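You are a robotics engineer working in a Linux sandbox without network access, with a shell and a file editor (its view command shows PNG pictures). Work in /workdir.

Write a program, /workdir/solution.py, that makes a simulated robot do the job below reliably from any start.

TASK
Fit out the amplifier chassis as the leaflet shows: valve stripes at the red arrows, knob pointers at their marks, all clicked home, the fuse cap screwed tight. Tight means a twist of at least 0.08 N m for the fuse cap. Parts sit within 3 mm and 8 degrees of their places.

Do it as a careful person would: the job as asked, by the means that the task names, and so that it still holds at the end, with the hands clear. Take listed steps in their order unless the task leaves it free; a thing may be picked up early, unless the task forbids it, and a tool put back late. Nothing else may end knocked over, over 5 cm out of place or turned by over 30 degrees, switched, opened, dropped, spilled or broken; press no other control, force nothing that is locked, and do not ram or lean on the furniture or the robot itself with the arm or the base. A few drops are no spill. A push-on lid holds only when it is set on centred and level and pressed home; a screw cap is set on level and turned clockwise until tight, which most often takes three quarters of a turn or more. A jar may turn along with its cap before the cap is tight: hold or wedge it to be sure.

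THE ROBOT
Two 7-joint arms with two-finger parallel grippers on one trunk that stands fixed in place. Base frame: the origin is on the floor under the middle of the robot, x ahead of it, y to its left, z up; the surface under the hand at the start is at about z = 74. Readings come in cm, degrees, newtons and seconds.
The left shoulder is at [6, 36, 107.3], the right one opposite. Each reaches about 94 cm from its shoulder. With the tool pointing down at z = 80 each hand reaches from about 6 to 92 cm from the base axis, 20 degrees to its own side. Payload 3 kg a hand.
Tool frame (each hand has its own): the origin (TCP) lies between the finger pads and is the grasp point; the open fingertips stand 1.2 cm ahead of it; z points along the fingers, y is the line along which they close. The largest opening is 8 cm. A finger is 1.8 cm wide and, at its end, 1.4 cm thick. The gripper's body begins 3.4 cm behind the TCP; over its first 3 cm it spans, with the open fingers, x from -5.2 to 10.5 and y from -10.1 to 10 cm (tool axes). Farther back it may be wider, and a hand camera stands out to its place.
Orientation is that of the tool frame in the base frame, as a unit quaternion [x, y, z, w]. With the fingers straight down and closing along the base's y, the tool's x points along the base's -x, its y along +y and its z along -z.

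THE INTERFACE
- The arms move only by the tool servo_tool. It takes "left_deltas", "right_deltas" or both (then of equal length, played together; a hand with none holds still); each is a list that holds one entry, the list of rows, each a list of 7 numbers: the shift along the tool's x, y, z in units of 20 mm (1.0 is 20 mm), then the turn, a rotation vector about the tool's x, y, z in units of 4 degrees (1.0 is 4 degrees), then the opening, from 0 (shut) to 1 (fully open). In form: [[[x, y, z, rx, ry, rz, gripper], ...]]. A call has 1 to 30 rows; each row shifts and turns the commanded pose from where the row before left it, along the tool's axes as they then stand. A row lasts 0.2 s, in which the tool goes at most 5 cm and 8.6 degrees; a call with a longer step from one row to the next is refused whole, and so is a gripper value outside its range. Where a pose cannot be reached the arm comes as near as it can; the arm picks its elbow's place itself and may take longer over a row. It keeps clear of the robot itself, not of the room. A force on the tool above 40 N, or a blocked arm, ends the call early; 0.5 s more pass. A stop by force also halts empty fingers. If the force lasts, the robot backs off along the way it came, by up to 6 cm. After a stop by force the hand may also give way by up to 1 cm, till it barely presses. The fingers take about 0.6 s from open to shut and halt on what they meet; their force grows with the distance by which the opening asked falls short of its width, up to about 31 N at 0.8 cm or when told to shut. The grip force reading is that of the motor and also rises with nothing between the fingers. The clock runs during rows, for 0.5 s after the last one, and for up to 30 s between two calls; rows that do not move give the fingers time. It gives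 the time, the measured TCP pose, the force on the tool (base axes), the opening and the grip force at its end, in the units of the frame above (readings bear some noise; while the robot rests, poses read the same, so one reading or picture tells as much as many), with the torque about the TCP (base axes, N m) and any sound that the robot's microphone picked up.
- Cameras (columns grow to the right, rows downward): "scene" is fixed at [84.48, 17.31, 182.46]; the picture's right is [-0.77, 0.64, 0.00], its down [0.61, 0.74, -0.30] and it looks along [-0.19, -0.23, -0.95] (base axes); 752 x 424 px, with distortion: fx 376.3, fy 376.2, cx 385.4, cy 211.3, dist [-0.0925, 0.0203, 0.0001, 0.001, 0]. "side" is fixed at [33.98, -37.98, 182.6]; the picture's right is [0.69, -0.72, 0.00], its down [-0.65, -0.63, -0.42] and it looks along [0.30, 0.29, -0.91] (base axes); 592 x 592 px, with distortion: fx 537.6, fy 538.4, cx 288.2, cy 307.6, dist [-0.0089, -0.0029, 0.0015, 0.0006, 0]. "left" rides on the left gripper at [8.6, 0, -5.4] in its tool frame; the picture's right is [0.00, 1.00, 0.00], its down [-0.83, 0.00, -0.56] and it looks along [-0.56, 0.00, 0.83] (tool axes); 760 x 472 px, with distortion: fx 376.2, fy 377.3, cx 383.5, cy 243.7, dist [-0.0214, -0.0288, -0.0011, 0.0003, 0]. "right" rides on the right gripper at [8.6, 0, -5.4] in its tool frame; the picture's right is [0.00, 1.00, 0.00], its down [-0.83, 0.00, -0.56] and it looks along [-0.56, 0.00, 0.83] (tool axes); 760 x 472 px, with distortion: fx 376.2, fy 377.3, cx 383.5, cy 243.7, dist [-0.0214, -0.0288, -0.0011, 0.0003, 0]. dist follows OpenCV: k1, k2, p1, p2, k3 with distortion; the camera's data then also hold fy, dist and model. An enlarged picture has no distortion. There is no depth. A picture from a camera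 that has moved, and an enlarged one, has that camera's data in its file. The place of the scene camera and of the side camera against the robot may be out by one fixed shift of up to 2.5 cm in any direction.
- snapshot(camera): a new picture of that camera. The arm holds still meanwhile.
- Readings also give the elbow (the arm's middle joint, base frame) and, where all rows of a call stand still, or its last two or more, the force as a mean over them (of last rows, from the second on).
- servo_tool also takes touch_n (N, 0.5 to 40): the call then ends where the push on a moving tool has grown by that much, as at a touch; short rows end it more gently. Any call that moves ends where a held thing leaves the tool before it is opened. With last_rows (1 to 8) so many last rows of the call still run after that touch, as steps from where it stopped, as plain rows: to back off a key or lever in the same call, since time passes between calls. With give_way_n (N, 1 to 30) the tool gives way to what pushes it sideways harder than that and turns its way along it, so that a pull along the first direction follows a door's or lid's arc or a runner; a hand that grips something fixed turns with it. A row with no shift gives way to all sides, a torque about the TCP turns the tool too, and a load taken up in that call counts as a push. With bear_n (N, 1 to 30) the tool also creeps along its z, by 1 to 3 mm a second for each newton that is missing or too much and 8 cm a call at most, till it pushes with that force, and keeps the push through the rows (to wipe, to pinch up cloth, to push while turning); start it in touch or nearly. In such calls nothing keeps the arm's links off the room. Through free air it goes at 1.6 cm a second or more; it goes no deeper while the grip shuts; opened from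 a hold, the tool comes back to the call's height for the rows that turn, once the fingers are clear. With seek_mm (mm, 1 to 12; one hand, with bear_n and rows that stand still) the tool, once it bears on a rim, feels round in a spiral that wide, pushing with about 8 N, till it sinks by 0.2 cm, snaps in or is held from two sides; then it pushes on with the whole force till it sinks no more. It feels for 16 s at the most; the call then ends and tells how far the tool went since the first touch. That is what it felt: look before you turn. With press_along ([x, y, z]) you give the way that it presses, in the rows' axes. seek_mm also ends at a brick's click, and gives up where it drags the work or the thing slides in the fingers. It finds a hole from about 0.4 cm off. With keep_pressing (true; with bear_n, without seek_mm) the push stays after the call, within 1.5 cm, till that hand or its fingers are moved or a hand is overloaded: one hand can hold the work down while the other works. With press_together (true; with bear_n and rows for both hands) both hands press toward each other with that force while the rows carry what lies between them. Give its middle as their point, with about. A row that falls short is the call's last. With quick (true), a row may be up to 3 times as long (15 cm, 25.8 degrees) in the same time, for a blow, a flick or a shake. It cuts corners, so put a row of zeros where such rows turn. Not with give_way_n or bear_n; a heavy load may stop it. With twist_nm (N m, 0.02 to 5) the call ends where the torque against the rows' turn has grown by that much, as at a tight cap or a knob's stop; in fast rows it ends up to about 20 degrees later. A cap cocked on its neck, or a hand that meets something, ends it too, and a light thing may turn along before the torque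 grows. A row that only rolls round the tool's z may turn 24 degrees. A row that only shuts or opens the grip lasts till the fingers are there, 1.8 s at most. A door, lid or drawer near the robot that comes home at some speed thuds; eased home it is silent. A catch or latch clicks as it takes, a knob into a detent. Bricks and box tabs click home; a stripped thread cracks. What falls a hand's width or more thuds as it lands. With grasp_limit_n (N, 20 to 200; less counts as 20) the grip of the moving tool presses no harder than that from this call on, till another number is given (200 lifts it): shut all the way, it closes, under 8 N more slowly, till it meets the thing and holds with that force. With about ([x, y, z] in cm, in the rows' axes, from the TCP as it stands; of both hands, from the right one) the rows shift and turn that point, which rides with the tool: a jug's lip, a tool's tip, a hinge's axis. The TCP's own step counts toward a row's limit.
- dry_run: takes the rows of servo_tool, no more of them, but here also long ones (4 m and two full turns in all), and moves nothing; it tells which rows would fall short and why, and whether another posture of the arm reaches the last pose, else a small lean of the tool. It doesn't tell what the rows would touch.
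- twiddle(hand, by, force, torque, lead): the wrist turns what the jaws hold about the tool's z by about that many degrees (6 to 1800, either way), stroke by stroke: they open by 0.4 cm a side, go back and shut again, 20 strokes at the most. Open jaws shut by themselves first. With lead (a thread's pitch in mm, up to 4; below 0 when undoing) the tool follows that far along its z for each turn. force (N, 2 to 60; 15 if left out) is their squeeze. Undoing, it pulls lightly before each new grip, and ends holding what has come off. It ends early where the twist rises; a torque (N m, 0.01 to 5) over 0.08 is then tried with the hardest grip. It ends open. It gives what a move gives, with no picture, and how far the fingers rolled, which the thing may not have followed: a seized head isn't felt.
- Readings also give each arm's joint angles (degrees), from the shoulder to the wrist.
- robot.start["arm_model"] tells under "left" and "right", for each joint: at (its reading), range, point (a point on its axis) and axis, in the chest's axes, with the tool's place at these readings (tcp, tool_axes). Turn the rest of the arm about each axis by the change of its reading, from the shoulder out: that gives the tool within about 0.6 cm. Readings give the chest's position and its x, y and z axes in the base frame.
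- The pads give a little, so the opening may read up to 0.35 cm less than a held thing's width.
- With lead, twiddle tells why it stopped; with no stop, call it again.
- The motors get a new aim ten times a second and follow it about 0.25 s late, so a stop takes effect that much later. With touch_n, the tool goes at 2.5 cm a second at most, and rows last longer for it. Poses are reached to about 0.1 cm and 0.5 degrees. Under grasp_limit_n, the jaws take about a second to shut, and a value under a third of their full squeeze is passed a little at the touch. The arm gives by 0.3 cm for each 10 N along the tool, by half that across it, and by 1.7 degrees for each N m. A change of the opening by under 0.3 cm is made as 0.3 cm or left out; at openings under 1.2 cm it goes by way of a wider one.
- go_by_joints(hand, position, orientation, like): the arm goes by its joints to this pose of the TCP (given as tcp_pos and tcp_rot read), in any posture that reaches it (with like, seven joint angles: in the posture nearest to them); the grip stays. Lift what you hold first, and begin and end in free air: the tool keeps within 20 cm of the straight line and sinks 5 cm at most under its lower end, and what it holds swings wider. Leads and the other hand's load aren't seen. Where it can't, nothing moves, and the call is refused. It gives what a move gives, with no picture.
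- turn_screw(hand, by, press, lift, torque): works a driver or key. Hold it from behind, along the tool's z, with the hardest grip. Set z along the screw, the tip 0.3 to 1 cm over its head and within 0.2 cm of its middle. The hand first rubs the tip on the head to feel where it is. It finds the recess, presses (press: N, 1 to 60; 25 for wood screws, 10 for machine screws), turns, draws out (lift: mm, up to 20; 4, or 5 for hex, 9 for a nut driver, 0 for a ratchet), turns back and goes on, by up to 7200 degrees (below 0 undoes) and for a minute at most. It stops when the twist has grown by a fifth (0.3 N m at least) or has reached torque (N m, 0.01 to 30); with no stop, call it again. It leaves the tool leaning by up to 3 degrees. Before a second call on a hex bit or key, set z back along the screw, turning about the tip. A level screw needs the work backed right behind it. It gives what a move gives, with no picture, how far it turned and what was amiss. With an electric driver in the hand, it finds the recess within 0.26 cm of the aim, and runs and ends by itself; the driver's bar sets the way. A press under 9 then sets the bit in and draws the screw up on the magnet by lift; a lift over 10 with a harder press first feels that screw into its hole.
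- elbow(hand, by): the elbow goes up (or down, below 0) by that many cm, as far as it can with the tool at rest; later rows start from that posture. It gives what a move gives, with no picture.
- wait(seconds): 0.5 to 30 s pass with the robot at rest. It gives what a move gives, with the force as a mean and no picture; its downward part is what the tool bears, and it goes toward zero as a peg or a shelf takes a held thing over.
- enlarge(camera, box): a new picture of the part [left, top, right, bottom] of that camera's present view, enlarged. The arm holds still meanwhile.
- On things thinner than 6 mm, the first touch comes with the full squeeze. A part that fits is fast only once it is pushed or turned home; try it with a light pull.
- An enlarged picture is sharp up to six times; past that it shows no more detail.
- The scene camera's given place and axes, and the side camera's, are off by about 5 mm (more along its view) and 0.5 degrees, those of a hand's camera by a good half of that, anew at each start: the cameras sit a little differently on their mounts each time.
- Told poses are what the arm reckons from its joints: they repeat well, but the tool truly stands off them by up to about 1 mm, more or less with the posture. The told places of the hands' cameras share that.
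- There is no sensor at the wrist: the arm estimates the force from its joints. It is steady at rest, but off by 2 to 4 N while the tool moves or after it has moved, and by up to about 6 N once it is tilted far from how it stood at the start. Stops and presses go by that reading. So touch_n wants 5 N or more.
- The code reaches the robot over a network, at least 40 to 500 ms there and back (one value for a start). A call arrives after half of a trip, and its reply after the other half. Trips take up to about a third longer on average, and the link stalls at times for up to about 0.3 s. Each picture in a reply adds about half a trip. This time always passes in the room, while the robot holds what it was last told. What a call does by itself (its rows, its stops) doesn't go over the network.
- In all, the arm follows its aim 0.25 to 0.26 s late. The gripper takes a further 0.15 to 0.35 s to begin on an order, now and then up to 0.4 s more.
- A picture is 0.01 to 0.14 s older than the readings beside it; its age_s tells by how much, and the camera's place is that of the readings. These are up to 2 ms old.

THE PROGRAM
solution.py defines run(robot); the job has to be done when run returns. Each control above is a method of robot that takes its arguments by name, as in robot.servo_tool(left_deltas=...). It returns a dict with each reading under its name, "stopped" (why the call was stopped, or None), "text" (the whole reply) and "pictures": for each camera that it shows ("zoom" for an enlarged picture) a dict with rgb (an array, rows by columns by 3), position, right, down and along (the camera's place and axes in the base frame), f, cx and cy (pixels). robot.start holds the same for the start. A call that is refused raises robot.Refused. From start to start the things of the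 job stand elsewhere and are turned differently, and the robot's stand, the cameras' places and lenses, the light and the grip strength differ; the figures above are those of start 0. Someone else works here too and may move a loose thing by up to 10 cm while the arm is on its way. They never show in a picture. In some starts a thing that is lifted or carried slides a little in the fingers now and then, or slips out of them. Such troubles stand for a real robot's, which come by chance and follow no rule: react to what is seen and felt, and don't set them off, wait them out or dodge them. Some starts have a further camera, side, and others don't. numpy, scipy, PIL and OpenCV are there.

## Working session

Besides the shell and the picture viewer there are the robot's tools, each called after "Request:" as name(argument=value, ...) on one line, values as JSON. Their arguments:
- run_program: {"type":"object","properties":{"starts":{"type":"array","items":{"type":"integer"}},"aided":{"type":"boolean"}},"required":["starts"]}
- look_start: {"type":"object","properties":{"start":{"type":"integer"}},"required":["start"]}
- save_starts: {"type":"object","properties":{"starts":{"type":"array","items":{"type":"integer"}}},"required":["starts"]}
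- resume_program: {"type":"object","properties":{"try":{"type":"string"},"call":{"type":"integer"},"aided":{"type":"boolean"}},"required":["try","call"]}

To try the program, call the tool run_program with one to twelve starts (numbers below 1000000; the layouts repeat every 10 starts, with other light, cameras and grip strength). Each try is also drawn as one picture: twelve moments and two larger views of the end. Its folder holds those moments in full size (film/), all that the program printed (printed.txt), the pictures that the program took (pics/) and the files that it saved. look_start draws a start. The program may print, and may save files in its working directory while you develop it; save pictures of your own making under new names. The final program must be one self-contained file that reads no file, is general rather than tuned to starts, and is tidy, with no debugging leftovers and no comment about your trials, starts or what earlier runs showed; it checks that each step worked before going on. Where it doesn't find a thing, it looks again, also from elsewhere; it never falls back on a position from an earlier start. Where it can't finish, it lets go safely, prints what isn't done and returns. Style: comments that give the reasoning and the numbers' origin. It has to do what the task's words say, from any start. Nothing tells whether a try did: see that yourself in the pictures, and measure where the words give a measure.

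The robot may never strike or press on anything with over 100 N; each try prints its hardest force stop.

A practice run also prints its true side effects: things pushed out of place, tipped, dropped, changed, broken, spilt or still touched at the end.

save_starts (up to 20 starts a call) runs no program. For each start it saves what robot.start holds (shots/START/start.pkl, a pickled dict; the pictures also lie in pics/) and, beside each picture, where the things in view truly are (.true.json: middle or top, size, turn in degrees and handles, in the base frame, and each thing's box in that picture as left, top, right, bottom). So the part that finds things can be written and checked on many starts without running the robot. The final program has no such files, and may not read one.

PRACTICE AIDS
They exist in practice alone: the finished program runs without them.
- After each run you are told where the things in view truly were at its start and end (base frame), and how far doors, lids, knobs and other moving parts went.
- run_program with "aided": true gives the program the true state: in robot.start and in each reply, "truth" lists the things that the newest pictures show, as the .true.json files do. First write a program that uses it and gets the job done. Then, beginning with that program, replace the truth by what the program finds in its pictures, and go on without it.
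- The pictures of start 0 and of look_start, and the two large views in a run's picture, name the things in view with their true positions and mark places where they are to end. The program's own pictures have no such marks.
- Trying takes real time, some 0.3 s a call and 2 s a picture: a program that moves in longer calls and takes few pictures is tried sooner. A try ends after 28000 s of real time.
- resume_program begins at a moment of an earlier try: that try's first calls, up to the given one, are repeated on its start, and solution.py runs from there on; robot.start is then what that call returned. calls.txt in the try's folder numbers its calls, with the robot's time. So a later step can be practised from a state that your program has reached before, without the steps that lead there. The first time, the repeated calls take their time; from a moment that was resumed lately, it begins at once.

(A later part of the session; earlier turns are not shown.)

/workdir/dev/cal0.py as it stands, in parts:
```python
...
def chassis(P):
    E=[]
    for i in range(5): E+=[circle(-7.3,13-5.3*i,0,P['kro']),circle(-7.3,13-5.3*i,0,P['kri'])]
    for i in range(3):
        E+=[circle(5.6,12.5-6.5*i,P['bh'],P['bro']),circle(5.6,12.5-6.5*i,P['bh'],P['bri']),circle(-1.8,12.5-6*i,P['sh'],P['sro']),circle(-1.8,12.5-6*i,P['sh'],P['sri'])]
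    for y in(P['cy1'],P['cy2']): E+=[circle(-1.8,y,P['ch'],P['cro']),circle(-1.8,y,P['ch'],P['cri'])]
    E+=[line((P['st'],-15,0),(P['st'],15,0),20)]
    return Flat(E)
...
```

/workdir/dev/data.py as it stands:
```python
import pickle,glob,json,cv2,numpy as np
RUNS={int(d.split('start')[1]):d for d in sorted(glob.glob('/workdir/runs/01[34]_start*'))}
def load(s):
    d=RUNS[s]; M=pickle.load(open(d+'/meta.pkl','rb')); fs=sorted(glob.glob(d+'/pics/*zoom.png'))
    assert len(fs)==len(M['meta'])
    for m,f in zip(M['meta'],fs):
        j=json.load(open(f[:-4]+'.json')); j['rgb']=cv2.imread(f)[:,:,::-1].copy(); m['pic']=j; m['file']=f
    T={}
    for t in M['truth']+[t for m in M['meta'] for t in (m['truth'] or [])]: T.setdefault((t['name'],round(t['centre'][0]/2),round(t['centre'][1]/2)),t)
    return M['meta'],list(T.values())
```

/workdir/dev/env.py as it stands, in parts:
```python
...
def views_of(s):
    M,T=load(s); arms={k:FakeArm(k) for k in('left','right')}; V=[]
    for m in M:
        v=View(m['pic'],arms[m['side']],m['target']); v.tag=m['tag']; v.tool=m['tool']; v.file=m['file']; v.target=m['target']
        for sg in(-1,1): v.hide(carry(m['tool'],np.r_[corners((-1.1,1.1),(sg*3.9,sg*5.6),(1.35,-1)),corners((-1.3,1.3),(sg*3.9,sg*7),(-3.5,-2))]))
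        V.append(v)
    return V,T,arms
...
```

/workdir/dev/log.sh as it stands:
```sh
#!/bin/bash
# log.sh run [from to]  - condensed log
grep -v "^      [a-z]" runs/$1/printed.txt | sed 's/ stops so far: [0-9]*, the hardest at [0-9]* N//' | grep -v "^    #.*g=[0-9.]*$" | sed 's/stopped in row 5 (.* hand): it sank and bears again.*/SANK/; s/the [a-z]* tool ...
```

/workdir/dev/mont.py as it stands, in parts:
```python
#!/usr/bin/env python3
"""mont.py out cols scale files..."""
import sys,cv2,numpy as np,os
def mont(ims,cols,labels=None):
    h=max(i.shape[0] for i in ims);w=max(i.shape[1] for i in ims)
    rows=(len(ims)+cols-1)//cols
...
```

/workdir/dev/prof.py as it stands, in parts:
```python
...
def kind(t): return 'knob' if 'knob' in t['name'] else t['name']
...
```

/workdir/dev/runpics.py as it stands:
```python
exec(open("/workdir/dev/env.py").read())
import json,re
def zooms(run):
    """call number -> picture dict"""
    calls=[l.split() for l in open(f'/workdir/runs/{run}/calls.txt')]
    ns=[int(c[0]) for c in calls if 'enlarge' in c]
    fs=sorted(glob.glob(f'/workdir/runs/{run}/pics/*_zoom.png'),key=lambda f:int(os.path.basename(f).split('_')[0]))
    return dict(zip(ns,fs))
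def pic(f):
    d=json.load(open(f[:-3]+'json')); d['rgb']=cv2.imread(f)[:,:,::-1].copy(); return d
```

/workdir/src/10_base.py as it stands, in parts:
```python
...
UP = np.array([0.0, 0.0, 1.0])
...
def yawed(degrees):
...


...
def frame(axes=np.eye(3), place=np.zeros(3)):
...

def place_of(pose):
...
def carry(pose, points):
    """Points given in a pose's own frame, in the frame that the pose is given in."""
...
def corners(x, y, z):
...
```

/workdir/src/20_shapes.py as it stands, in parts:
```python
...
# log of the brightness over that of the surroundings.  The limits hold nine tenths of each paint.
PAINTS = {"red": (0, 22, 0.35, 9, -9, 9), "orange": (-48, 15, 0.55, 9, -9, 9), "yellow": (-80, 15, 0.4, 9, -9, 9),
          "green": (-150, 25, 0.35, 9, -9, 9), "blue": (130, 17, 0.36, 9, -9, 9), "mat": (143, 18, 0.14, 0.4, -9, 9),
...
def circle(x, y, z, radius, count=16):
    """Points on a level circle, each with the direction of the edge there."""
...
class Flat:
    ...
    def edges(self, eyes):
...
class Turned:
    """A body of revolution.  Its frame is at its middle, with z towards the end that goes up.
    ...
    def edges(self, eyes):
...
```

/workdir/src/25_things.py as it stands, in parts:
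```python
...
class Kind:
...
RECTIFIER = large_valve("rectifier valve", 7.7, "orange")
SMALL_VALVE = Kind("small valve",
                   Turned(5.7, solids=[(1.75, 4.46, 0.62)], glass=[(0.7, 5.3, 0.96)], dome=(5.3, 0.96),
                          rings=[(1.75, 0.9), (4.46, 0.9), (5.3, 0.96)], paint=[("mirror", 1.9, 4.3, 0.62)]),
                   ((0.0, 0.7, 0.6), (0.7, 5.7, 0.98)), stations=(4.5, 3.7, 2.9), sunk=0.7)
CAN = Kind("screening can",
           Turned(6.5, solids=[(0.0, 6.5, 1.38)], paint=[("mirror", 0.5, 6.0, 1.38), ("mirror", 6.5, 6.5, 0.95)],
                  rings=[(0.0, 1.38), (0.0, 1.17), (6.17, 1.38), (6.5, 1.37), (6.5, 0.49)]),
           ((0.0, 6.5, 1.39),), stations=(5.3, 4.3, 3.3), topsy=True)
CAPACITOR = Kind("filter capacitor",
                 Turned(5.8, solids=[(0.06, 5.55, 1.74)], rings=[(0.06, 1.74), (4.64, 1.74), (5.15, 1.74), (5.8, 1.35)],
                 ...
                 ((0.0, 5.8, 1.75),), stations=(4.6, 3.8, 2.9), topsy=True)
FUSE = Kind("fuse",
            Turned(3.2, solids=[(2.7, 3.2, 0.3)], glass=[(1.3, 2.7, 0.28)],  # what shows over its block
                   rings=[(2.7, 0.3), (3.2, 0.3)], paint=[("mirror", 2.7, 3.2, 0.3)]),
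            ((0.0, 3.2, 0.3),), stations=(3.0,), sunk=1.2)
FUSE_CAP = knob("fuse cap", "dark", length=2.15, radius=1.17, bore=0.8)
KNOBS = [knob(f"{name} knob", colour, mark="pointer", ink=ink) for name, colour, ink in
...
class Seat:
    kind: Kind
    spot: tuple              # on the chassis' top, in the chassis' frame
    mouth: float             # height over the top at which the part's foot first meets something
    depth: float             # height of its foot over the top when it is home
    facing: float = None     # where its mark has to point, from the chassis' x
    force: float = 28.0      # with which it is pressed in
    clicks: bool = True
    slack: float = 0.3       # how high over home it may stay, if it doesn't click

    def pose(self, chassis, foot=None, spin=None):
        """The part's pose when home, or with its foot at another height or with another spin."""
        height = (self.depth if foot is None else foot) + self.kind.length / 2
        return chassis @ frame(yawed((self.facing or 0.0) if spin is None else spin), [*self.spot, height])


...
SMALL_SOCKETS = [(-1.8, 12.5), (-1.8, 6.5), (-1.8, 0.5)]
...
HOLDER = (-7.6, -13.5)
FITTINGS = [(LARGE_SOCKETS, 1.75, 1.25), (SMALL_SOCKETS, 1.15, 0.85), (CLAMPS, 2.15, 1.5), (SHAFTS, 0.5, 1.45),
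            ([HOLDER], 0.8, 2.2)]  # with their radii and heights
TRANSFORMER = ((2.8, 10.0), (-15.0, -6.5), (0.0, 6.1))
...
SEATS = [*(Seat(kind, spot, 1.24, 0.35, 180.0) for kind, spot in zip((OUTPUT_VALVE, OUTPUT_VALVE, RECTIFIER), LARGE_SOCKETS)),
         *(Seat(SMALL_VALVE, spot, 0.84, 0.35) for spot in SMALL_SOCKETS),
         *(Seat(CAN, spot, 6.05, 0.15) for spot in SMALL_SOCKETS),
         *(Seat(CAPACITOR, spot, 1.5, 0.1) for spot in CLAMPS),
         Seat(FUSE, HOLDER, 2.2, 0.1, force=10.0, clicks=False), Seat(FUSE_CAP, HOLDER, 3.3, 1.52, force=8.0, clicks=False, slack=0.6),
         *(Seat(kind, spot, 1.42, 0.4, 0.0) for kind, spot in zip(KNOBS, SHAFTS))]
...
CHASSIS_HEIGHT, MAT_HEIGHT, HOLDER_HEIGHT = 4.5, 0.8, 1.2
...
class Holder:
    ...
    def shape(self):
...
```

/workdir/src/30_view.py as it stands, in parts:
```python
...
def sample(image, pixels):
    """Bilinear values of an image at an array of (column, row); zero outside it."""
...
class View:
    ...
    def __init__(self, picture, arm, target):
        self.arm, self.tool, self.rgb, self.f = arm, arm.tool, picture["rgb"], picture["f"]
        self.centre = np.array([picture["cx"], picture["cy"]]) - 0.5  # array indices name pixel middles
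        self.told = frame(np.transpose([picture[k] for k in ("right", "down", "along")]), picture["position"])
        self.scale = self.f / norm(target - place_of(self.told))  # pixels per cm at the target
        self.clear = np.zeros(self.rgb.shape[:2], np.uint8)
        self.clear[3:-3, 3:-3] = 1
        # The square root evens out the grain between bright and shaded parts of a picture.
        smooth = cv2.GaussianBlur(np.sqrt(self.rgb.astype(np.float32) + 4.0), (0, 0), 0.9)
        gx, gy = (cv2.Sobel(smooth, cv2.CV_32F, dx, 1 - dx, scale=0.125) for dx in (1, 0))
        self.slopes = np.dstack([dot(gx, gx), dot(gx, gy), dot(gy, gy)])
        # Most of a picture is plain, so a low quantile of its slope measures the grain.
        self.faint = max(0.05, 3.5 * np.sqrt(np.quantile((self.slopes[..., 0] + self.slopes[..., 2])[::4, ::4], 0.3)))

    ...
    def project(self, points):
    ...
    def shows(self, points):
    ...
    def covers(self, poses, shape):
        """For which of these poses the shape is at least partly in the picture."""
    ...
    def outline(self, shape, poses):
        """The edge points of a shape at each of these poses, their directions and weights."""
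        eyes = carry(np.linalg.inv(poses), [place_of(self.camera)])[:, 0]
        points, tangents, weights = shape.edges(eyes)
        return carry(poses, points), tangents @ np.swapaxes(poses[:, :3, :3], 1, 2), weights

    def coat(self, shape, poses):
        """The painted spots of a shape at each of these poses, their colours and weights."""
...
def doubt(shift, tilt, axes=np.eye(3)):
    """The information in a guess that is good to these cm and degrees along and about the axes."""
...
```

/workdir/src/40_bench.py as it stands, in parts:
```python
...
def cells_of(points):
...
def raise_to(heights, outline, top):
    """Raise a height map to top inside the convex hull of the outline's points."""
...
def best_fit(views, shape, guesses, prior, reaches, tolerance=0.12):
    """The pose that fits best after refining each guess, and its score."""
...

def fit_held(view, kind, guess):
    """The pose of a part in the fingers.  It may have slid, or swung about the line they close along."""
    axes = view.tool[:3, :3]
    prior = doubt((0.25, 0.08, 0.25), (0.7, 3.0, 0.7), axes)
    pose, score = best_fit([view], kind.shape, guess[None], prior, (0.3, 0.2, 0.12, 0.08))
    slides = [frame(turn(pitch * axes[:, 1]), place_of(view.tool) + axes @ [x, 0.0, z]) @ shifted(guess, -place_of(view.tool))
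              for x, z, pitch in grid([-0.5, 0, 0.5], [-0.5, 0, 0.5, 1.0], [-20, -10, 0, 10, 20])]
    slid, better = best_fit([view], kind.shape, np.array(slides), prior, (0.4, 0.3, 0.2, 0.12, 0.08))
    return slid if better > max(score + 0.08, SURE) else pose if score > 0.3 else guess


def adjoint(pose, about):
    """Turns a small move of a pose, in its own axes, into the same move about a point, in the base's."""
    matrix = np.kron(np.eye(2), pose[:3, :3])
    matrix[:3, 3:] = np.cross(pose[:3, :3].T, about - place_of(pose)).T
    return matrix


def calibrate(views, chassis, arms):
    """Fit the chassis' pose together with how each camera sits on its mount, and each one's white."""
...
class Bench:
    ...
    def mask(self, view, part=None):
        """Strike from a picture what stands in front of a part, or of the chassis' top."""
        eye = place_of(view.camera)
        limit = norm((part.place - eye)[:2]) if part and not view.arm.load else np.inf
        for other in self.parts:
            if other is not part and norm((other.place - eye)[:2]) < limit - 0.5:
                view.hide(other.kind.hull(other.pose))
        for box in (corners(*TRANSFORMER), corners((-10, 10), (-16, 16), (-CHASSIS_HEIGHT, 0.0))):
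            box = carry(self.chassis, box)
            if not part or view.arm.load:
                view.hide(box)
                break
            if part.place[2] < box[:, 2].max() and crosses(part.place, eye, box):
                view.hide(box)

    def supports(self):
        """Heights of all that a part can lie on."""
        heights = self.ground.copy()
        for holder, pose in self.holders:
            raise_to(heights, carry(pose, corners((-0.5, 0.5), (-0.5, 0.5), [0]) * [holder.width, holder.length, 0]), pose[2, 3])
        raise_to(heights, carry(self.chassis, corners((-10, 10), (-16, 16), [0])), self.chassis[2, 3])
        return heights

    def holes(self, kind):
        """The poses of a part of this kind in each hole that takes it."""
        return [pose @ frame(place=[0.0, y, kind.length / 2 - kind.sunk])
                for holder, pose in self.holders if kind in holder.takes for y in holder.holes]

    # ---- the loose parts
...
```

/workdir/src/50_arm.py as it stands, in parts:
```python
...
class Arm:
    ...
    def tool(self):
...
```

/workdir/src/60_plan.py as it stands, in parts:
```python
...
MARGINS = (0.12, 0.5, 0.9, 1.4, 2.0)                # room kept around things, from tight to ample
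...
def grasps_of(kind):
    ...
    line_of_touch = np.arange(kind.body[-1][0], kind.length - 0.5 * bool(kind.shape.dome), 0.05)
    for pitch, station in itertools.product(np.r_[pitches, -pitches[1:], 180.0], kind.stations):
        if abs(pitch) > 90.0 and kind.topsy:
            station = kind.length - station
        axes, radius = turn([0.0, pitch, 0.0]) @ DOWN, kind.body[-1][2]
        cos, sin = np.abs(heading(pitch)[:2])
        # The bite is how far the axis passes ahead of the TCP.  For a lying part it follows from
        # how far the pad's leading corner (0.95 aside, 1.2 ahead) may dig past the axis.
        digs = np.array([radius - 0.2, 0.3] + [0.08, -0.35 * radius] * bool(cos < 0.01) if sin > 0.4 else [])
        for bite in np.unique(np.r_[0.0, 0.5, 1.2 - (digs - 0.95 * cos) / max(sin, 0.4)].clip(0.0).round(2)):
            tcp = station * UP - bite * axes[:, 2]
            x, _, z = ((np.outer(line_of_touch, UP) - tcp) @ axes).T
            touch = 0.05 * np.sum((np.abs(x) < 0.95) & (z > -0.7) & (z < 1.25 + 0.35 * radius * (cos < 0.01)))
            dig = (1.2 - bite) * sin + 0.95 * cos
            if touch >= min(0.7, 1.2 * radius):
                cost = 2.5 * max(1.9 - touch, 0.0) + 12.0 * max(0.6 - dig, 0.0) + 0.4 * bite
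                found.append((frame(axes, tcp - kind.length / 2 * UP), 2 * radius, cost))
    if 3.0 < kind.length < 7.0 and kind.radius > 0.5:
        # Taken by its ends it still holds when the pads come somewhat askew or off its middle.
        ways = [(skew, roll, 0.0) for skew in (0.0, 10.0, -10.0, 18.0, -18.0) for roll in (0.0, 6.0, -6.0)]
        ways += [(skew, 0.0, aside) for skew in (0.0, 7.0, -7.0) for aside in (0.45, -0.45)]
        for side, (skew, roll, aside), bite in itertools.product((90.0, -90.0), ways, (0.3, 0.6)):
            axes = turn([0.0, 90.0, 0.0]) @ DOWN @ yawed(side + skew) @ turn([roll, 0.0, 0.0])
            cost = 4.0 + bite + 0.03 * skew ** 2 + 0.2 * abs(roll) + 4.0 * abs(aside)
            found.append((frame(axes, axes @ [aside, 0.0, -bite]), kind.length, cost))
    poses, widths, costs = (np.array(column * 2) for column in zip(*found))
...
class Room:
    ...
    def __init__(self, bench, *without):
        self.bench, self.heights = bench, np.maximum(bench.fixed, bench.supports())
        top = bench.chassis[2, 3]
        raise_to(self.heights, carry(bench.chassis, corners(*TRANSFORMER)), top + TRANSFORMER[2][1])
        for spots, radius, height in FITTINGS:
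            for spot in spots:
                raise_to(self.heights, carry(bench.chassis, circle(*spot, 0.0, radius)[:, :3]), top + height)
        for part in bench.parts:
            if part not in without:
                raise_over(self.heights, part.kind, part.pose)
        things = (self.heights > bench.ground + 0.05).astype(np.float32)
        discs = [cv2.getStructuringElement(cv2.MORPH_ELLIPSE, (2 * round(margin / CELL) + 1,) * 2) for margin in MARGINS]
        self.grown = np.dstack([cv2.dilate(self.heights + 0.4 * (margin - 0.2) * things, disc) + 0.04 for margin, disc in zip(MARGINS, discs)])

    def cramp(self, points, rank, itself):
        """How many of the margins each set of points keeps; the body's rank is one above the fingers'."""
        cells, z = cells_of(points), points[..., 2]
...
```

```bash
cd /workdir && python3 - <<'E'
p='src/60_plan.py'; s=open(p).read()
s=s.replace("""                found.append((frame(axes, tcp - kind.length / 2 * UP), 2 * radius, cost))
""","""                # At the limit of reach it takes finer steps of spin to get at a lying part.
                found += [(frame(yawed(spin)) @ frame(axes, tcp - kind.length / 2 * UP), 2 * radius, cost)
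                          for spin in ((0.0, 3.3, 6.7) if dig < 0.1 else (0.0,))]
""")
s=s.replace("[0.08, -0.35 * radius]","[0.08, -0.2 * radius, -0.4 * radius]").replace("1.25 + 0.35 * radius","1.25 + 0.4 * radius")
s=s.replace("12.0 * max(0.6 - dig, 0.0)","12.0 * max(0.6 - dig, 0.0) + 30.0 * max(-dig, 0.0)")
open(p,'w').write(s)
E
export OMP_NUM_THREADS=1; python3 dev/t2.py 2>&1 | cut -c1-150 | awk '/^[0-9]/{print;n=0;next} n++<2'; (python3 dev/plan_t.py 0 3 5  > /tmp/a.txt &  python3 dev/plan_t.py 8 9 6 > /tmp/b.txt; wait); cat /tmp/a.txt /tmp/b.txt | sed 's/ | /\n   /g' | grep "FAIL\|([4-9][0-9])\|white\|start" | cut -c1-150
```

```text
0 small valve [ 3.73 24.69 -3.54] [-0.25 -0.97 -0.  ]
   f 0.10 it 76.25 body 4.45 strain 0.00 lean 0 roll 0 w 2.0 op 4.0 cost 24.2 [ 3.72 24.64 -1.95]
   f 0.10 it 76.25 body 2.99 strain 0.29 lean 0 roll 0 w 2.0 op 4.0 cost 24.2 [ 3.72 24.64 -1.95]
9 small valve [ 3.88 23.17 -3.52] [-0.3  -0.96  0.  ]
   f 0.10 it 76.15 body 2.71 strain 0.00 lean 0 roll 0 w 2.0 op 2.8 cost 26.3 [ 3.4  21.59 -1.93]
   f 0.10 it 76.15 body 2.16 strain 0.49 lean 0 roll 0 w 2.0 op 2.8 cost 26.3 [ 3.4  21.59 -1.93]
3 small valve [ 3.72 25.5  -3.54] [-0.   -1.   -0.01]
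   f 0.29 it 75.18 body 0.15 strain 0.08 lean 0 roll 0 w 5.7 op 7.7 cost 6.4 [ 4.17 25.49 -2.94]
   f 0.29 it 75.18 body 0.15 strain 0.20 lean 0 roll 0 w 5.7 op 7.7 cost 4.6 [ 3.72 25.49 -2.94]
5 small valve [-0.94 18.04 -3.47] [ 0.98 -0.18  0.  ]
   f 0.37 it 75.19 body 0.27 strain 0.30 lean 0 roll 0 w 5.7 op 6.5 cost 7.9 [-0.86 18.49 -2.87]
   f 0.37 it 75.19 body 0.27 strain 0.00 lean 0 roll 0 w 5.7 op 6.5 cost 7.9 [-0.86 18.49 -2.87]
8 small valve [-0.25 17.63 -3.53] [-0.95  0.3  -0.  ]
   f 0.31 it 75.13 body 0.18 strain 0.00 lean 0 roll 0 w 5.7 op 7.7 cost 14.3 [-0.25 17.63 -2.93]
   f 0.31 it 75.13 body 0.18 strain 0.00 lean 0 roll 0 w 5.7 op 6.5 cost 15.8 [-0.25 17.63 -2.93]
3 output valve [13.29 24.12 -2.99] [ 0.04 -1.   -0.03]
   f -0.16 it 0.82 body 1.69 strain 0.91 lean 17 roll 17 w 2.8 op 3.6 cost 32.5 [12.79 24.04 -1.31]
   f -0.33 it 3.17 body 1.69 strain 0.91 lean 17 roll 17 w 2.8 op 4.8 cost 31.0 [12.79 24.04 -1.31]
5 output valve [13.59 23.94 -2.97] [-0.01 -1.   -0.03]
   f 0.81 it 76.83 body 2.73 strain 0.80 lean 1 roll 0 w 2.8 op 4.8 cost 31.0 [13.59 23.9  -1.22]
   f 0.81 it 76.83 body 2.73 strain 0.80 lean 1 roll 0 w 2.8 op 3.6 cost 32.5 [13.59 23.9  -1.22]
6 output valve [ 3.74 23.38 -3.03] [-0.08 -1.   -0.02]
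   f 0.48 it 4.78 body 0.37 strain 0.04 lean 4 roll 3 w 2.8 op 3.6 cost 32.5 [ 3.59 20.19 -1.36]
   f 0.45 it 76.55 body 0.37 strain 0.04 lean 4 roll 3 w 2.8 op 4.8 cost 31.0 [ 3.59 20.19 -1.36]
8 screening can [ 11.56 -22.98  -3.11] [-0.01  1.    0.  ]
   f 0.74 it 75.56 body 2.40 strain 0.37 lean 0 roll 0 w 6.5 op 7.3 cost 15.8 [ 11.56 -22.98  -2.51]
   f 0.74 it 75.56 body 2.40 strain 0.37 lean 0 roll 0 w 6.5 op 8.0 cost 14.3 [ 11.56 -22.98  -2.51]
start 0 output v: l0/0(1)
   small va: l10/10E(44)_ l45/45(19) r0/0(2)
   white kn: l12/37(23) r0/0s(10) 73
start 3 output v: l15/15(4)
   output v: FAIL [13.3 24.1 -3. ] tilt 92 take inf seat 3.5
   white kn: l0/0s(13) 63
start 5 output v: l0/0(1)
   output v: l1/0(44)_ l30/60(18) l0/0(1)
   small va: l10/10E(50)_ r45/45(24) r8/8(3)
   white kn: l7/8s(11) 63
start 8 output v: l8/8(1)
   small va: l19/19E(51)_ l30/60(16) l8/8(3)
   screenin: r0/0E(46)_ r38/53(18) r0/0(3)
   white kn: l7/30(23) l8/8s(11) 71
start 9 output v: l7/8(2)
   small va: l0/0(59)_ l45/45(19) r8/8(2)
   white kn: l8/8s(17) 61
start 6 output v: l8/8(2)
   output v: l4/3(57)_ r30/60(19) r8/8(2)
   white kn: r2/8(23) r8/7s(10) 71
```

```bash
cd /workdir && grep -h "commanded pose" runs/015_start2/printed.txt | sed 's/.*g=[0-9.]* //' | sed 's/[0-9]\+/N/g' | sort | uniq -c | sort -rn | head -5; grep -h "touch_n': 33" runs/015_start*/printed.txt | cut -c1-140 | head -20; W=200 dev/log.sh 015_start7 | awk '/=== 11/{f=1} /=== 12/{f=0} f' | head -20; W=200 dev/log.sh 015_start7 | awk '/=== 16/{f=1} f' | head -30
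```

```text
     16 stopped in row N (right hand): the force on the tool changed by as much as was asked; the commanded pose now lies on the row's line, as far along as the tool got
      9 stopped in row N (left hand): the force on the tool changed by as much as was asked; the commanded pose now lies on the row's line, as far along as the tool got
      4 the left tool went since the first touch: [-N.N, N.N, -N.N] heard: snap stopped in row N (left hand): it sank and bears again, or is held from two sides; the commanded pose is now the measured one
      3 the left tool went since the first touch: [N.N, N.N, -N.N] heard: snap stopped in row N (left hand): it sank and bears again, or is held from two sides; the commanded pose is now the measured one
      3 the left tool went since the first touch: [-N.N, -N.N, -N.N] heard: snap stopped in row N (left hand): it sank and bears again, or is held from two sides; the commanded pose is now the measured one
    #111 t=281 l {'touch_n': 33.0} p=[72.35, 1.49, 86.02] F=[-12.5, 5.4, 29.6] o=2.7 g=34.6
    #124 t=316 l {'touch_n': 33.0} p=[72.06, 1.66, 86.04] F=[-5.5, 2.0, 26.8] o=2.74 g=34.8
    #137 t=349 l {'touch_n': 33.0} p=[72.25, 1.49, 86.11] F=[-12.2, 5.5, 29.6] o=2.7 g=35.3
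    #151 t=384 l {'touch_n': 33.0} p=[72.1, 1.49, 86.1] F=[-5.6, 4.6, 26.9] o=2.7 g=35.1
    #164 t=428 l {'touch_n': 33.0} p=[71.87, 1.61, 85.96] F=[4.5, 2.6, 34.9] o=2.7 g=35.1
    #186 t=502 l {'touch_n': 33.0} p=[71.8, 1.61, 86.06] F=[4.8, 0.8, 36.1] o=2.7 g=35.4
    #199 t=536 l {'touch_n': 33.0} p=[72.4, 1.57, 86.11] F=[-11.4, 5.4, 29.0] o=2.7 g=35.5
    #212 t=570 l {'touch_n': 33.0} p=[72.31, 1.55, 86.03] F=[-10.6, 5.1, 30.0] o=2.7 g=35.3
    #225 t=605 l {'touch_n': 33.0} p=[72.08, 1.59, 86.12] F=[-5.9, 4.1, 27.4] o=2.7 g=35.0
    #319 t=816 r {'touch_n': 33.0} p=[72.22, -11.5, 85.5] F=[0.1, -1.3, 29.9] o=2.7 g=35.0
    #333 t=855 r {'touch_n': 33.0} p=[72.32, -11.68, 85.69] F=[-8.5, -5.8, 31.2] o=2.7 g=34.7
    #346 t=891 r {'touch_n': 33.0} p=[72.19, -11.62, 85.71] F=[-7.6, -4.8, 30.0] o=2.7 g=34.6
    #359 t=938 r {'touch_n': 33.0} p=[72.19, -11.48, 85.66] F=[-3.1, -3.5, 2.7] o=2.7 g=35.1 stops so far: 1, the hardest at 40 N stopped in
    #372 t=970 r {'touch_n': 33.0} p=[72.31, -11.4, 85.7] F=[-8.1, -7.9, 32.1] o=2.72 g=35.0 stops so far: 1, the hardest at 40 N
    #385 t=1004 r {'touch_n': 33.0} p=[72.34, -11.44, 85.64] F=[-10.2, -6.5, 34.1] o=2.7 g=34.9 stops so far: 1, the hardest at 40 N
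    #398 t=1040 r {'touch_n': 33.0} p=[72.36, -11.36, 85.66] F=[0.4, -1.7, 2.4] o=2.7 g=35.0 stops so far: 1, the hardest at 40 N stopped in
    #411 t=1075 r {'touch_n': 33.0} p=[72.2, -11.55, 85.63] F=[-6.5, -4.9, 29.3] o=2.7 g=34.9 stops so far: 1, the hardest at 40 N
    #426 t=1125 r {'touch_n': 33.0} p=[72.2, -11.61, 85.73] F=[-1.7, -2.2, 4.1] o=2.69 g=35.3 stops so far: 1, the hardest at 40 N stopped i
    #461 t=1232 l {'touch_n': 33.0} p=[64.66, 1.49, 83.68] F=[-7.4, 6.5, 28.9] o=1.96 g=35.2 stops so far: 1, the hardest at 40 N
    #479 t=1284 r {'touch_n': 33.0} p=[64.86, 1.59, 83.92] F=[-2.8, -2.3, 3.8] o=1.96 g=34.8 stops so far: 1, the hardest at 40 N stopped in
=== 11 fuse #643 t=1649 real=1195
 study #643-648 fuse views 2 score 0.96 [ 71.04 -49.9 76.4 ] tilt 0.0/83 spin 0.3 moved [ 0.01 -0.06 -0. ] | [71.0, -50.0, 76.4] tilt 0 yaw -90.0
 move #648 right cost 6.3 lean 0/0 w 0.6 op 2.6 from [ 71.04 -49.9 78.3 ] to [ 63.95 -24.42 82.95] SEAT
 hover #651 score 0.91 shift [ 0.03 -0.05 -0. ]
 gripped #654 o=0.52 hold [-0.03 -0. 1.92]
 held #657 score 0.88 shift [-0.02 -0.03 0.02] turn [-0.05 0.31 -0. ] hold [-0.05 -0.03 1.94] world [ 63.95 -24.33 84.53] | [63.9, -24.4, 84.6] tilt 1 yaw -90.0
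 chassis #657 n 99 (([-0.02, 0.01, -0.02]), 0.73)
 #659 t=1694 r seek4.0,10.0 p=[64.02, -24.42, 82.92] F=[-2.1, 1.0, 0.7] o=0.52 g=30.4 went: [0.1, 0.05, 0.0] SANK
 study #662-665 fuse views 2 score 0.92 [ 63.86 -24.35 80.89] tilt 3.1/-14 spin 3.7 moved [-0.14 0.03 -0.09] off seat [-0.09 0.07 -0.16] | [64.0, -24.5, 81.0] tilt 0 yaw -90.0
=== 16 yellow knob #1031 t=2687 real=1828
 study #1031-1037 yellow knob views 2 score 0.97 [ 65.1 -30.65 75.73] tilt 0.0/-167 spin -122.4 marked True moved [-0.01 -0.07 0. ] 
 move #1037 right cost 10.2 lean 0/0 w 2.3 op 3.1 from [ 65.1 -30.65 76.83] to [ 64.2 -13.82 81.74] SEAT
 hover #1039 score 0.93 shift [ 0. -0.12 -0. ]
 gripped #1042 o=2.2 hold [0.04 0. 1.12]
 held #1045 score 0.96 shift [-0.07 -0.04 0.07] turn [ 0.02 -0.25 -0. ] hold [-0.03 -0.04 1.19] world [ 64.08 -13.72 82.78] 
 chassis #1045 n 32 (([ 0.05, 0.03, -0.01]), 0.55)
 #1047 t=2736 r seek4.0,28.0 p=[64.24, -13.87, 81.76] F=[0.5, 0.6, 2.1] o=2.2 g=29.9 went: [-0.06, -0.01, -0.11] heard: snap SANK
 study #1050-1052 yellow knob views 2 score 0.80 [ 64.2 -13.75 80.57] tilt 2.5/160 spin -2.8 marked True moved [-0.02 0.07 -0. ] off seat [ 0.01 0.07 -0.07] 
=== 17 white knob #1052 t=2745 real=1862
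 study #1052-1058 white knob views 2 score 0.94 [58.53 23.5 75.73] tilt 0.0/-148 spin -30.8 marked True moved [ 0.02 -0.1 0. ] 
 move #1058 left cost 24.8 lean 7/8 w 2.3 op 4.3 from [58.53 23.5 76.33] to [59.8 9. 76.33] 
 hover #1061 score 0.88 shift [ 0.11 -0. -0. ]
 gripped #1064 o=2.2 hold [ 0.04 -0. 0.61]
 held #1067 score 0.79 shift [-0. 0.02 -0.02] turn [-0.01 -1.6 0. ] hold [0.04 0.02 0.59] world [59.72 8.93 77.29] 
 #1069 t=2795 l {'touch_n': 5.0} p=[59.81, 9.07, 76.3] F=[0.7, 0.7, -1.4] o=2.2 g=29.4 TOUCH
 study #1071-1075 white knob views 2 score 0.96 [59.78 9.16 75.73] tilt 0.0/115 spin 88.0 marked True moved [-0.05 0.1 0.03] 
 move #1075 right cost 12.6 lean 8/7 w 2.3 op 3.1 from [59.79 9.23 76.83] to [ 64.29 -19.12 81.74] SEAT
 #1078 t=2824 r p=[57.95, 4.36, 83.96] F=[1.4, 0.7, -0.3] o=3.1 g=0.1 right REACH: row 3 (row 3: joint 1 at its end (1 is at the shoulder); short by 0.7 cm and 1.0 degrees)
 #1079 t=2825 r p=[57.98, 4.32, 84.01] F=[0.6, 1.0, 0.1] o=3.1 g=0.0 right REACH: row 3 (row 3: joint 1 at its end (1 is at the shoulder); short by 1.5 cm and 2.0 degrees)
 #1080 t=2826 r p=[57.98, 4.32, 84.01] F=[0.7, 1.1, 0.1] o=3.1 g=0.0 right REACH: row 3 (row 3: joint 1 at its end (1 is at the shoulder); short by 1.5 cm and 2.0 degrees)
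Trouble: the right arm doesn't reach [60. 9. 80.].
 #1085 t=2837 r p=[58.59, 8.69, 89.09] F=[1.0, 1.7, 1.3] o=3.89 g=0.1 right REACH: row 19 (row 19: joint 1 at its end (1 is at the shoulder); short by 0.2 cm and 3.0 degrees)
 #1086 t=2838 r p=[58.56, 8.72, 89.09] F=[0.9, 1.9, -0.5] o=3.89 g=0.0 right REACH: row 3 (row 3: joint 1 at its end (1 is at the shoulder); short by 0.2 cm and 3.0 degrees)
 #1087 t=2840 r p=[58.63, 8.65, 89.09] F=[0.5, 0.5, 0.1] o=3.89 g=0.0 right REACH: row 3 (row 3: joint 1 at its end (1 is at the shoulder); short by 0.3 cm and 3.0 degrees)
Trouble: the right arm doesn't reach [58. 10. 89.].
 #1092 t=2850 r p=[60.02, 8.26, 89.11] F=[1.0, 0.8, 0.9] o=4.7 g=0.0 right REACH: row 20 (row 20: joint 1 at its end (1 is at the shoulder); short by 0.1 cm and 5.0 degrees)
 #1094 t=2854 r p=[61.13, 7.41, 89.15] F=[0.8, 1.5, 0.3] o=4.7 g=0.0 right REACH: row 12 (row 12: joint 1 at its end (1 is at the shoulder); short by 0.1 cm and 5.0 degrees)
Trouble: the right arm doesn't reach [61. 8. 89.].
 #1097 t=2859 r p=[61.67, 7.01, 90.6] F=[0.8, 1.8, 0.3] o=5.51 g=0.0 right REACH: row 3 (row 3: joint 1 at its end (1 is at the shoulder); short by 0.8 cm and 0.0 degrees)
```

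```bash
cd /workdir && python3 - <<'E'
def sub(p,*pairs):
    s=open(p).read()
    for a,b in pairs:
        assert s.count(a)==1,(p,a,s.count(a))
        s=s.replace(a,b)
    open(p,'w').write(s)
open('dev/sub.py','w').write('''def sub(p,*pairs):
    s=open('/workdir/'+p).read()
    for a,b in pairs:
        assert s.count(a)==1,(p,a,s.count(a))
        s=s.replace(a,b)
    open('/workdir/'+p,'w').write(s)
def between(p,a,b,new):
    s=open('/workdir/'+p).read(); assert s.count(a)==1,(a,s.count(a)); i=s.index(a); j=s.index(b,i) if b else len(s)
    open('/workdir/'+p,'w').write(s[:i]+new+s[j:])
''')
exec(open("/workdir/dev/runpics.py").read())
# colour of the rectifier's base in close pictures of several runs
Z=zooms('015_start2'); print(json.load(open(Z[199][:-3]+'json')))
E
```

```text
{'position': [72.57, 6.48, 92.4], 'right': [0.868, 0.4967, -0.0006], 'down': [0.3709, -0.6475, 0.6657], 'along': [0.3302, -0.578, -0.7462], 'f': 550.4, 'cx': 377.8, 'cy': 181.3, 'age_s': 0.093}
```

```bash
cd /workdir && export OMP_NUM_THREADS=1 && python3 - <<'E'
exec(open("/workdir/dev/env.py").read())
import pickle
np.set_printoptions(precision=2,suppress=True,linewidth=200)
for s in (0,1,2,4,5,7,11,14):
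    V,T,arms=views_of(s); C=np.array([t['centre'] for t in T if 'chassis' in t['name']][0]); C[2]=79.3
    ch=calibrate([v for v in V if v.tag=='cal'],frame(place=C),list(arms.values()))
    F=pickle.load(open(f'dev/world{s}.pkl','rb'))[1]; pose=[p for n,p in F if 'rect' in n][0]; H=[]
    for v in V:
        if v.tag!='survey' or not v.covers(pose[None],RECTIFIER.shape)[0]: continue
        X,c,w=v.coat(RECTIFIER.shape,pose[None]); X=X[0][(w[0]>0.1)&v.shows(X[0])]
        if len(X):
            r,g,b=np.log(sample(v.rgb,v.project(X))/v.arm.white+8.).T; H+=list(zip(np.degrees(np.arctan2(b-g,r-g)),np.hypot(b-g,r-g)))
    H=np.array(H); print(s,len(H),np.quantile(H[:,0],[.1,.25,.5,.75,.9]),np.quantile(H[:,1],[.1,.5,.9]))
E
python3 - <<'E'
import cv2,numpy as np,sys
exec(open("/workdir/dev/runpics.py").read())
Z=zooms('015_start2'); im=cv2.imread(Z[199])[:,:,::-1].astype(float)
w=im[120:130,470:480].mean((0,1)); w/=w[1]; r,g,b=np.log(im[190:215,350:420].mean((0,1))/w+8); print(w,np.degrees(np.arctan2(b-g,r-g)),np.hypot(b-g,r-g))
E
```

```text
0 45 [-54.26 -52.96 -50.82 -48.59 -39.44] [0.3  1.   1.17]
1 46 [-52.5  -50.72 -49.51 -47.35 -42.86] [0.45 0.97 1.13]
2 43 [-51.12 -49.44 -48.1  -44.98 -40.56] [0.46 0.96 1.1 ]
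4 51 [-53.79 -52.5  -51.02 -48.06 -46.4 ] [0.15 0.98 1.16]
5 42 [-51.53 -50.25 -48.9  -45.89 -41.99] [0.67 0.91 1.05]
7 45 [-52.68 -52.03 -49.   -46.89 -41.85] [0.18 0.97 1.15]
11 46 [-55.43 -52.46 -49.67 -47.8  -46.09] [0.32 0.98 1.18]
14 52 [-50.64 -48.97 -47.57 -45.95 -42.48] [0.25 0.94 1.08]
[1.11005793 1.         0.87374934] -33.54370362071268 0.658179260909365
```

```bash
cd /workdir && python3 - <<'E'
exec(open('dev/sub.py').read())
sub('src/20_shapes.py',('"orange": (-48, 15, 0.55, 9, -9, 9)','"orange": (-43, 20, 0.45, 9, -9, 9)'))
between('src/25_things.py','CAN = Kind("screening can",','CAPACITOR = Kind','''CAN = Kind("screening can",
           Turned(6.5, solids=[(0.0, 6.5, 1.38)], paint=[("mirror", 0.5, 6.0, 1.38), ("mirror", 6.5, 6.5, 0.95)],
                  rings=[(0.0, 1.38), (0.0, 1.17), (6.17, 1.38), (6.5, 1.37), (6.5, 0.49)]),
           ((0.0, 6.5, 1.39),), stations=(5.3, 4.3, 3.3), topsy=True)
''')
between('src/25_things.py','FUSE = Kind("fuse",','FUSE_CAP =','''FUSE = Kind("fuse",
            Turned(3.2, solids=[(0.0, 0.5, 0.3), (2.7, 3.2, 0.3)], glass=[(0.5, 2.7, 0.28)],
                   rings=[(z, 0.3) for z in (0.0, 0.5, 2.7, 3.2)], paint=[("mirror", 0.0, 0.5, 0.3), ("mirror", 2.7, 3.2, 0.3)]),
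            ((0.0, 3.2, 0.3),), stations=(3.0,), sunk=1.2)
''')
sub('src/25_things.py',
('''    force: float = 28.0      # with which it is pressed in
    clicks: bool = True
    slack: float = 0.3       # how high over home it may stay, if it doesn't click
''','''    clicks: bool = True
    lean: float = 5.5        # how far it may lean there
'''),
('Seat(SMALL_VALVE, spot, 0.84, 0.35) for spot in SMALL_SOCKETS),','Seat(SMALL_VALVE, spot, 0.84, 0.35, lean=2.5) for spot in SMALL_SOCKETS),  # or the can won\'t go over it'),
('Seat(FUSE, HOLDER, 2.2, 0.1, force=10.0, clicks=False), Seat(FUSE_CAP, HOLDER, 3.3, 1.52, force=8.0, clicks=False, slack=0.6),',
 'Seat(FUSE, HOLDER, 2.2, 0.1, clicks=False, lean=12.0), Seat(FUSE_CAP, HOLDER, 3.3, 1.52, clicks=False, lean=12.0),'))
sub('src/30_view.py',
('''        self.clear[3:-3, 3:-3] = 1
''','''        self.clear[3:-3, 3:-3] = 1
        self.floor = 0.0                                         # edges under this height are down in a hole
'''),
('''        points, tangents, weights = shape.edges(eyes)
        return carry(poses, points), tangents @ np.swapaxes(poses[:, :3, :3], 1, 2), weights
''','''        points, tangents, weights = shape.edges(eyes)
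        points = carry(poses, points)
        return points, tangents @ np.swapaxes(poses[:, :3, :3], 1, 2), weights * (points[..., 2] > self.floor)
'''))
between('src/40_bench.py','def fit_held(','def adjoint(','''def fit_held(view, kind, guess):
    """The pose of a part in the fingers, and its score.  One picture tells little about its depth."""
    prior = doubt((0.04, 0.1, 0.04), 0.4, view.tool[:3, :3])
    return best_fit([view], kind.shape, guess[None], prior, (0.2, 0.12, 0.08))


''')
sub('src/40_bench.py',
('''        eye = place_of(view.camera)
        limit =''','''        eye = place_of(view.camera)
        if part and part.kind.sunk and part.tilt < 12.0:
            view.floor = self.supports(fittings=True)[cells_of(part.place)]
        limit ='''),
('''    def supports(self):
        """Heights of all that a part can lie on."""
''','''    def supports(self, fittings=False):
        """Heights of the level tops that a part can lie on, and if asked of all else on the chassis."""
'''),
('''[0])), self.chassis[2, 3])
        return heights
''','''[0])), self.chassis[2, 3])
        if fittings:
            raise_to(heights, carry(self.chassis, corners(*TRANSFORMER)), self.chassis[2, 3] + TRANSFORMER[2][1])
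            for spots, radius, height in FITTINGS:
                for spot in spots:
                    raise_to(heights, carry(self.chassis, circle(*spot, 0.0, radius)[:, :3]), self.chassis[2, 3] + height)
        return heights
'''))
between('src/60_plan.py','        self.bench, self.heights = bench,','        for part in bench.parts:','''        self.bench, self.heights = bench, np.maximum(bench.fixed, bench.supports(fittings=True))
''')
sub('src/60_plan.py',
('''        self.grown = np.dstack([cv2.dilate(self.heights + 0.4 * (margin - 0.2) * things, disc) + 0.04 for margin, disc in zip(MARGINS, discs)])
''','''        self.grown = np.dstack([cv2.dilate(self.heights + 0.4 * (margin - 0.2) * things, disc) + 0.04 for margin, disc in zip(MARGINS, discs)])
        # If nothing else will do, a fingertip may come down until it touches a holder.
        self.grown[..., 0] -= 0.25 * (np.abs(self.grown[..., 0] - bench.table - MAT_HEIGHT - HOLDER_HEIGHT) < 0.1)
'''))
E
grep -n "def settle" -A 22 src/40_bench.py | head -5; python3 - <<'E'
import pickle
s=pickle.load(open('/workdir/shots/0/start.pkl','rb')); print(s.keys()); print(s['right_joint angles'])
E
```

```text
333:    def settle(self, views, kind, pose):
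334-        """The nearest pose at rest on a level top or in a hole, unless the pictures speak against it."""
335-        hull = kind.hull(pose)
336-        level = min(np.unique(self.supports()[cells_of(hull)]), key=lambda height: abs(height - hull[:, 2].min()))
337-        along = axis_of(pose)
dict_keys(['stopped', 'text', 'clock', 'left_tcp_pos', 'left_tcp_rot', 'left_ft_force', 'left_moment', 'left_opening', 'left_grip_force', 'left_joint angles', 'left_elbow', 'right_tcp_pos', 'right_tcp_rot', 'right_ft_force', 'right_moment', 'right_opening', 'right_grip_force', 'right_joint angles', 'right_elbow', 'chest position', 'chest axes', 'pictures', 'arm_model'])
[8.6, 4.8, 5.0, 119.4, -0.5, 55.8, 13.9]
```

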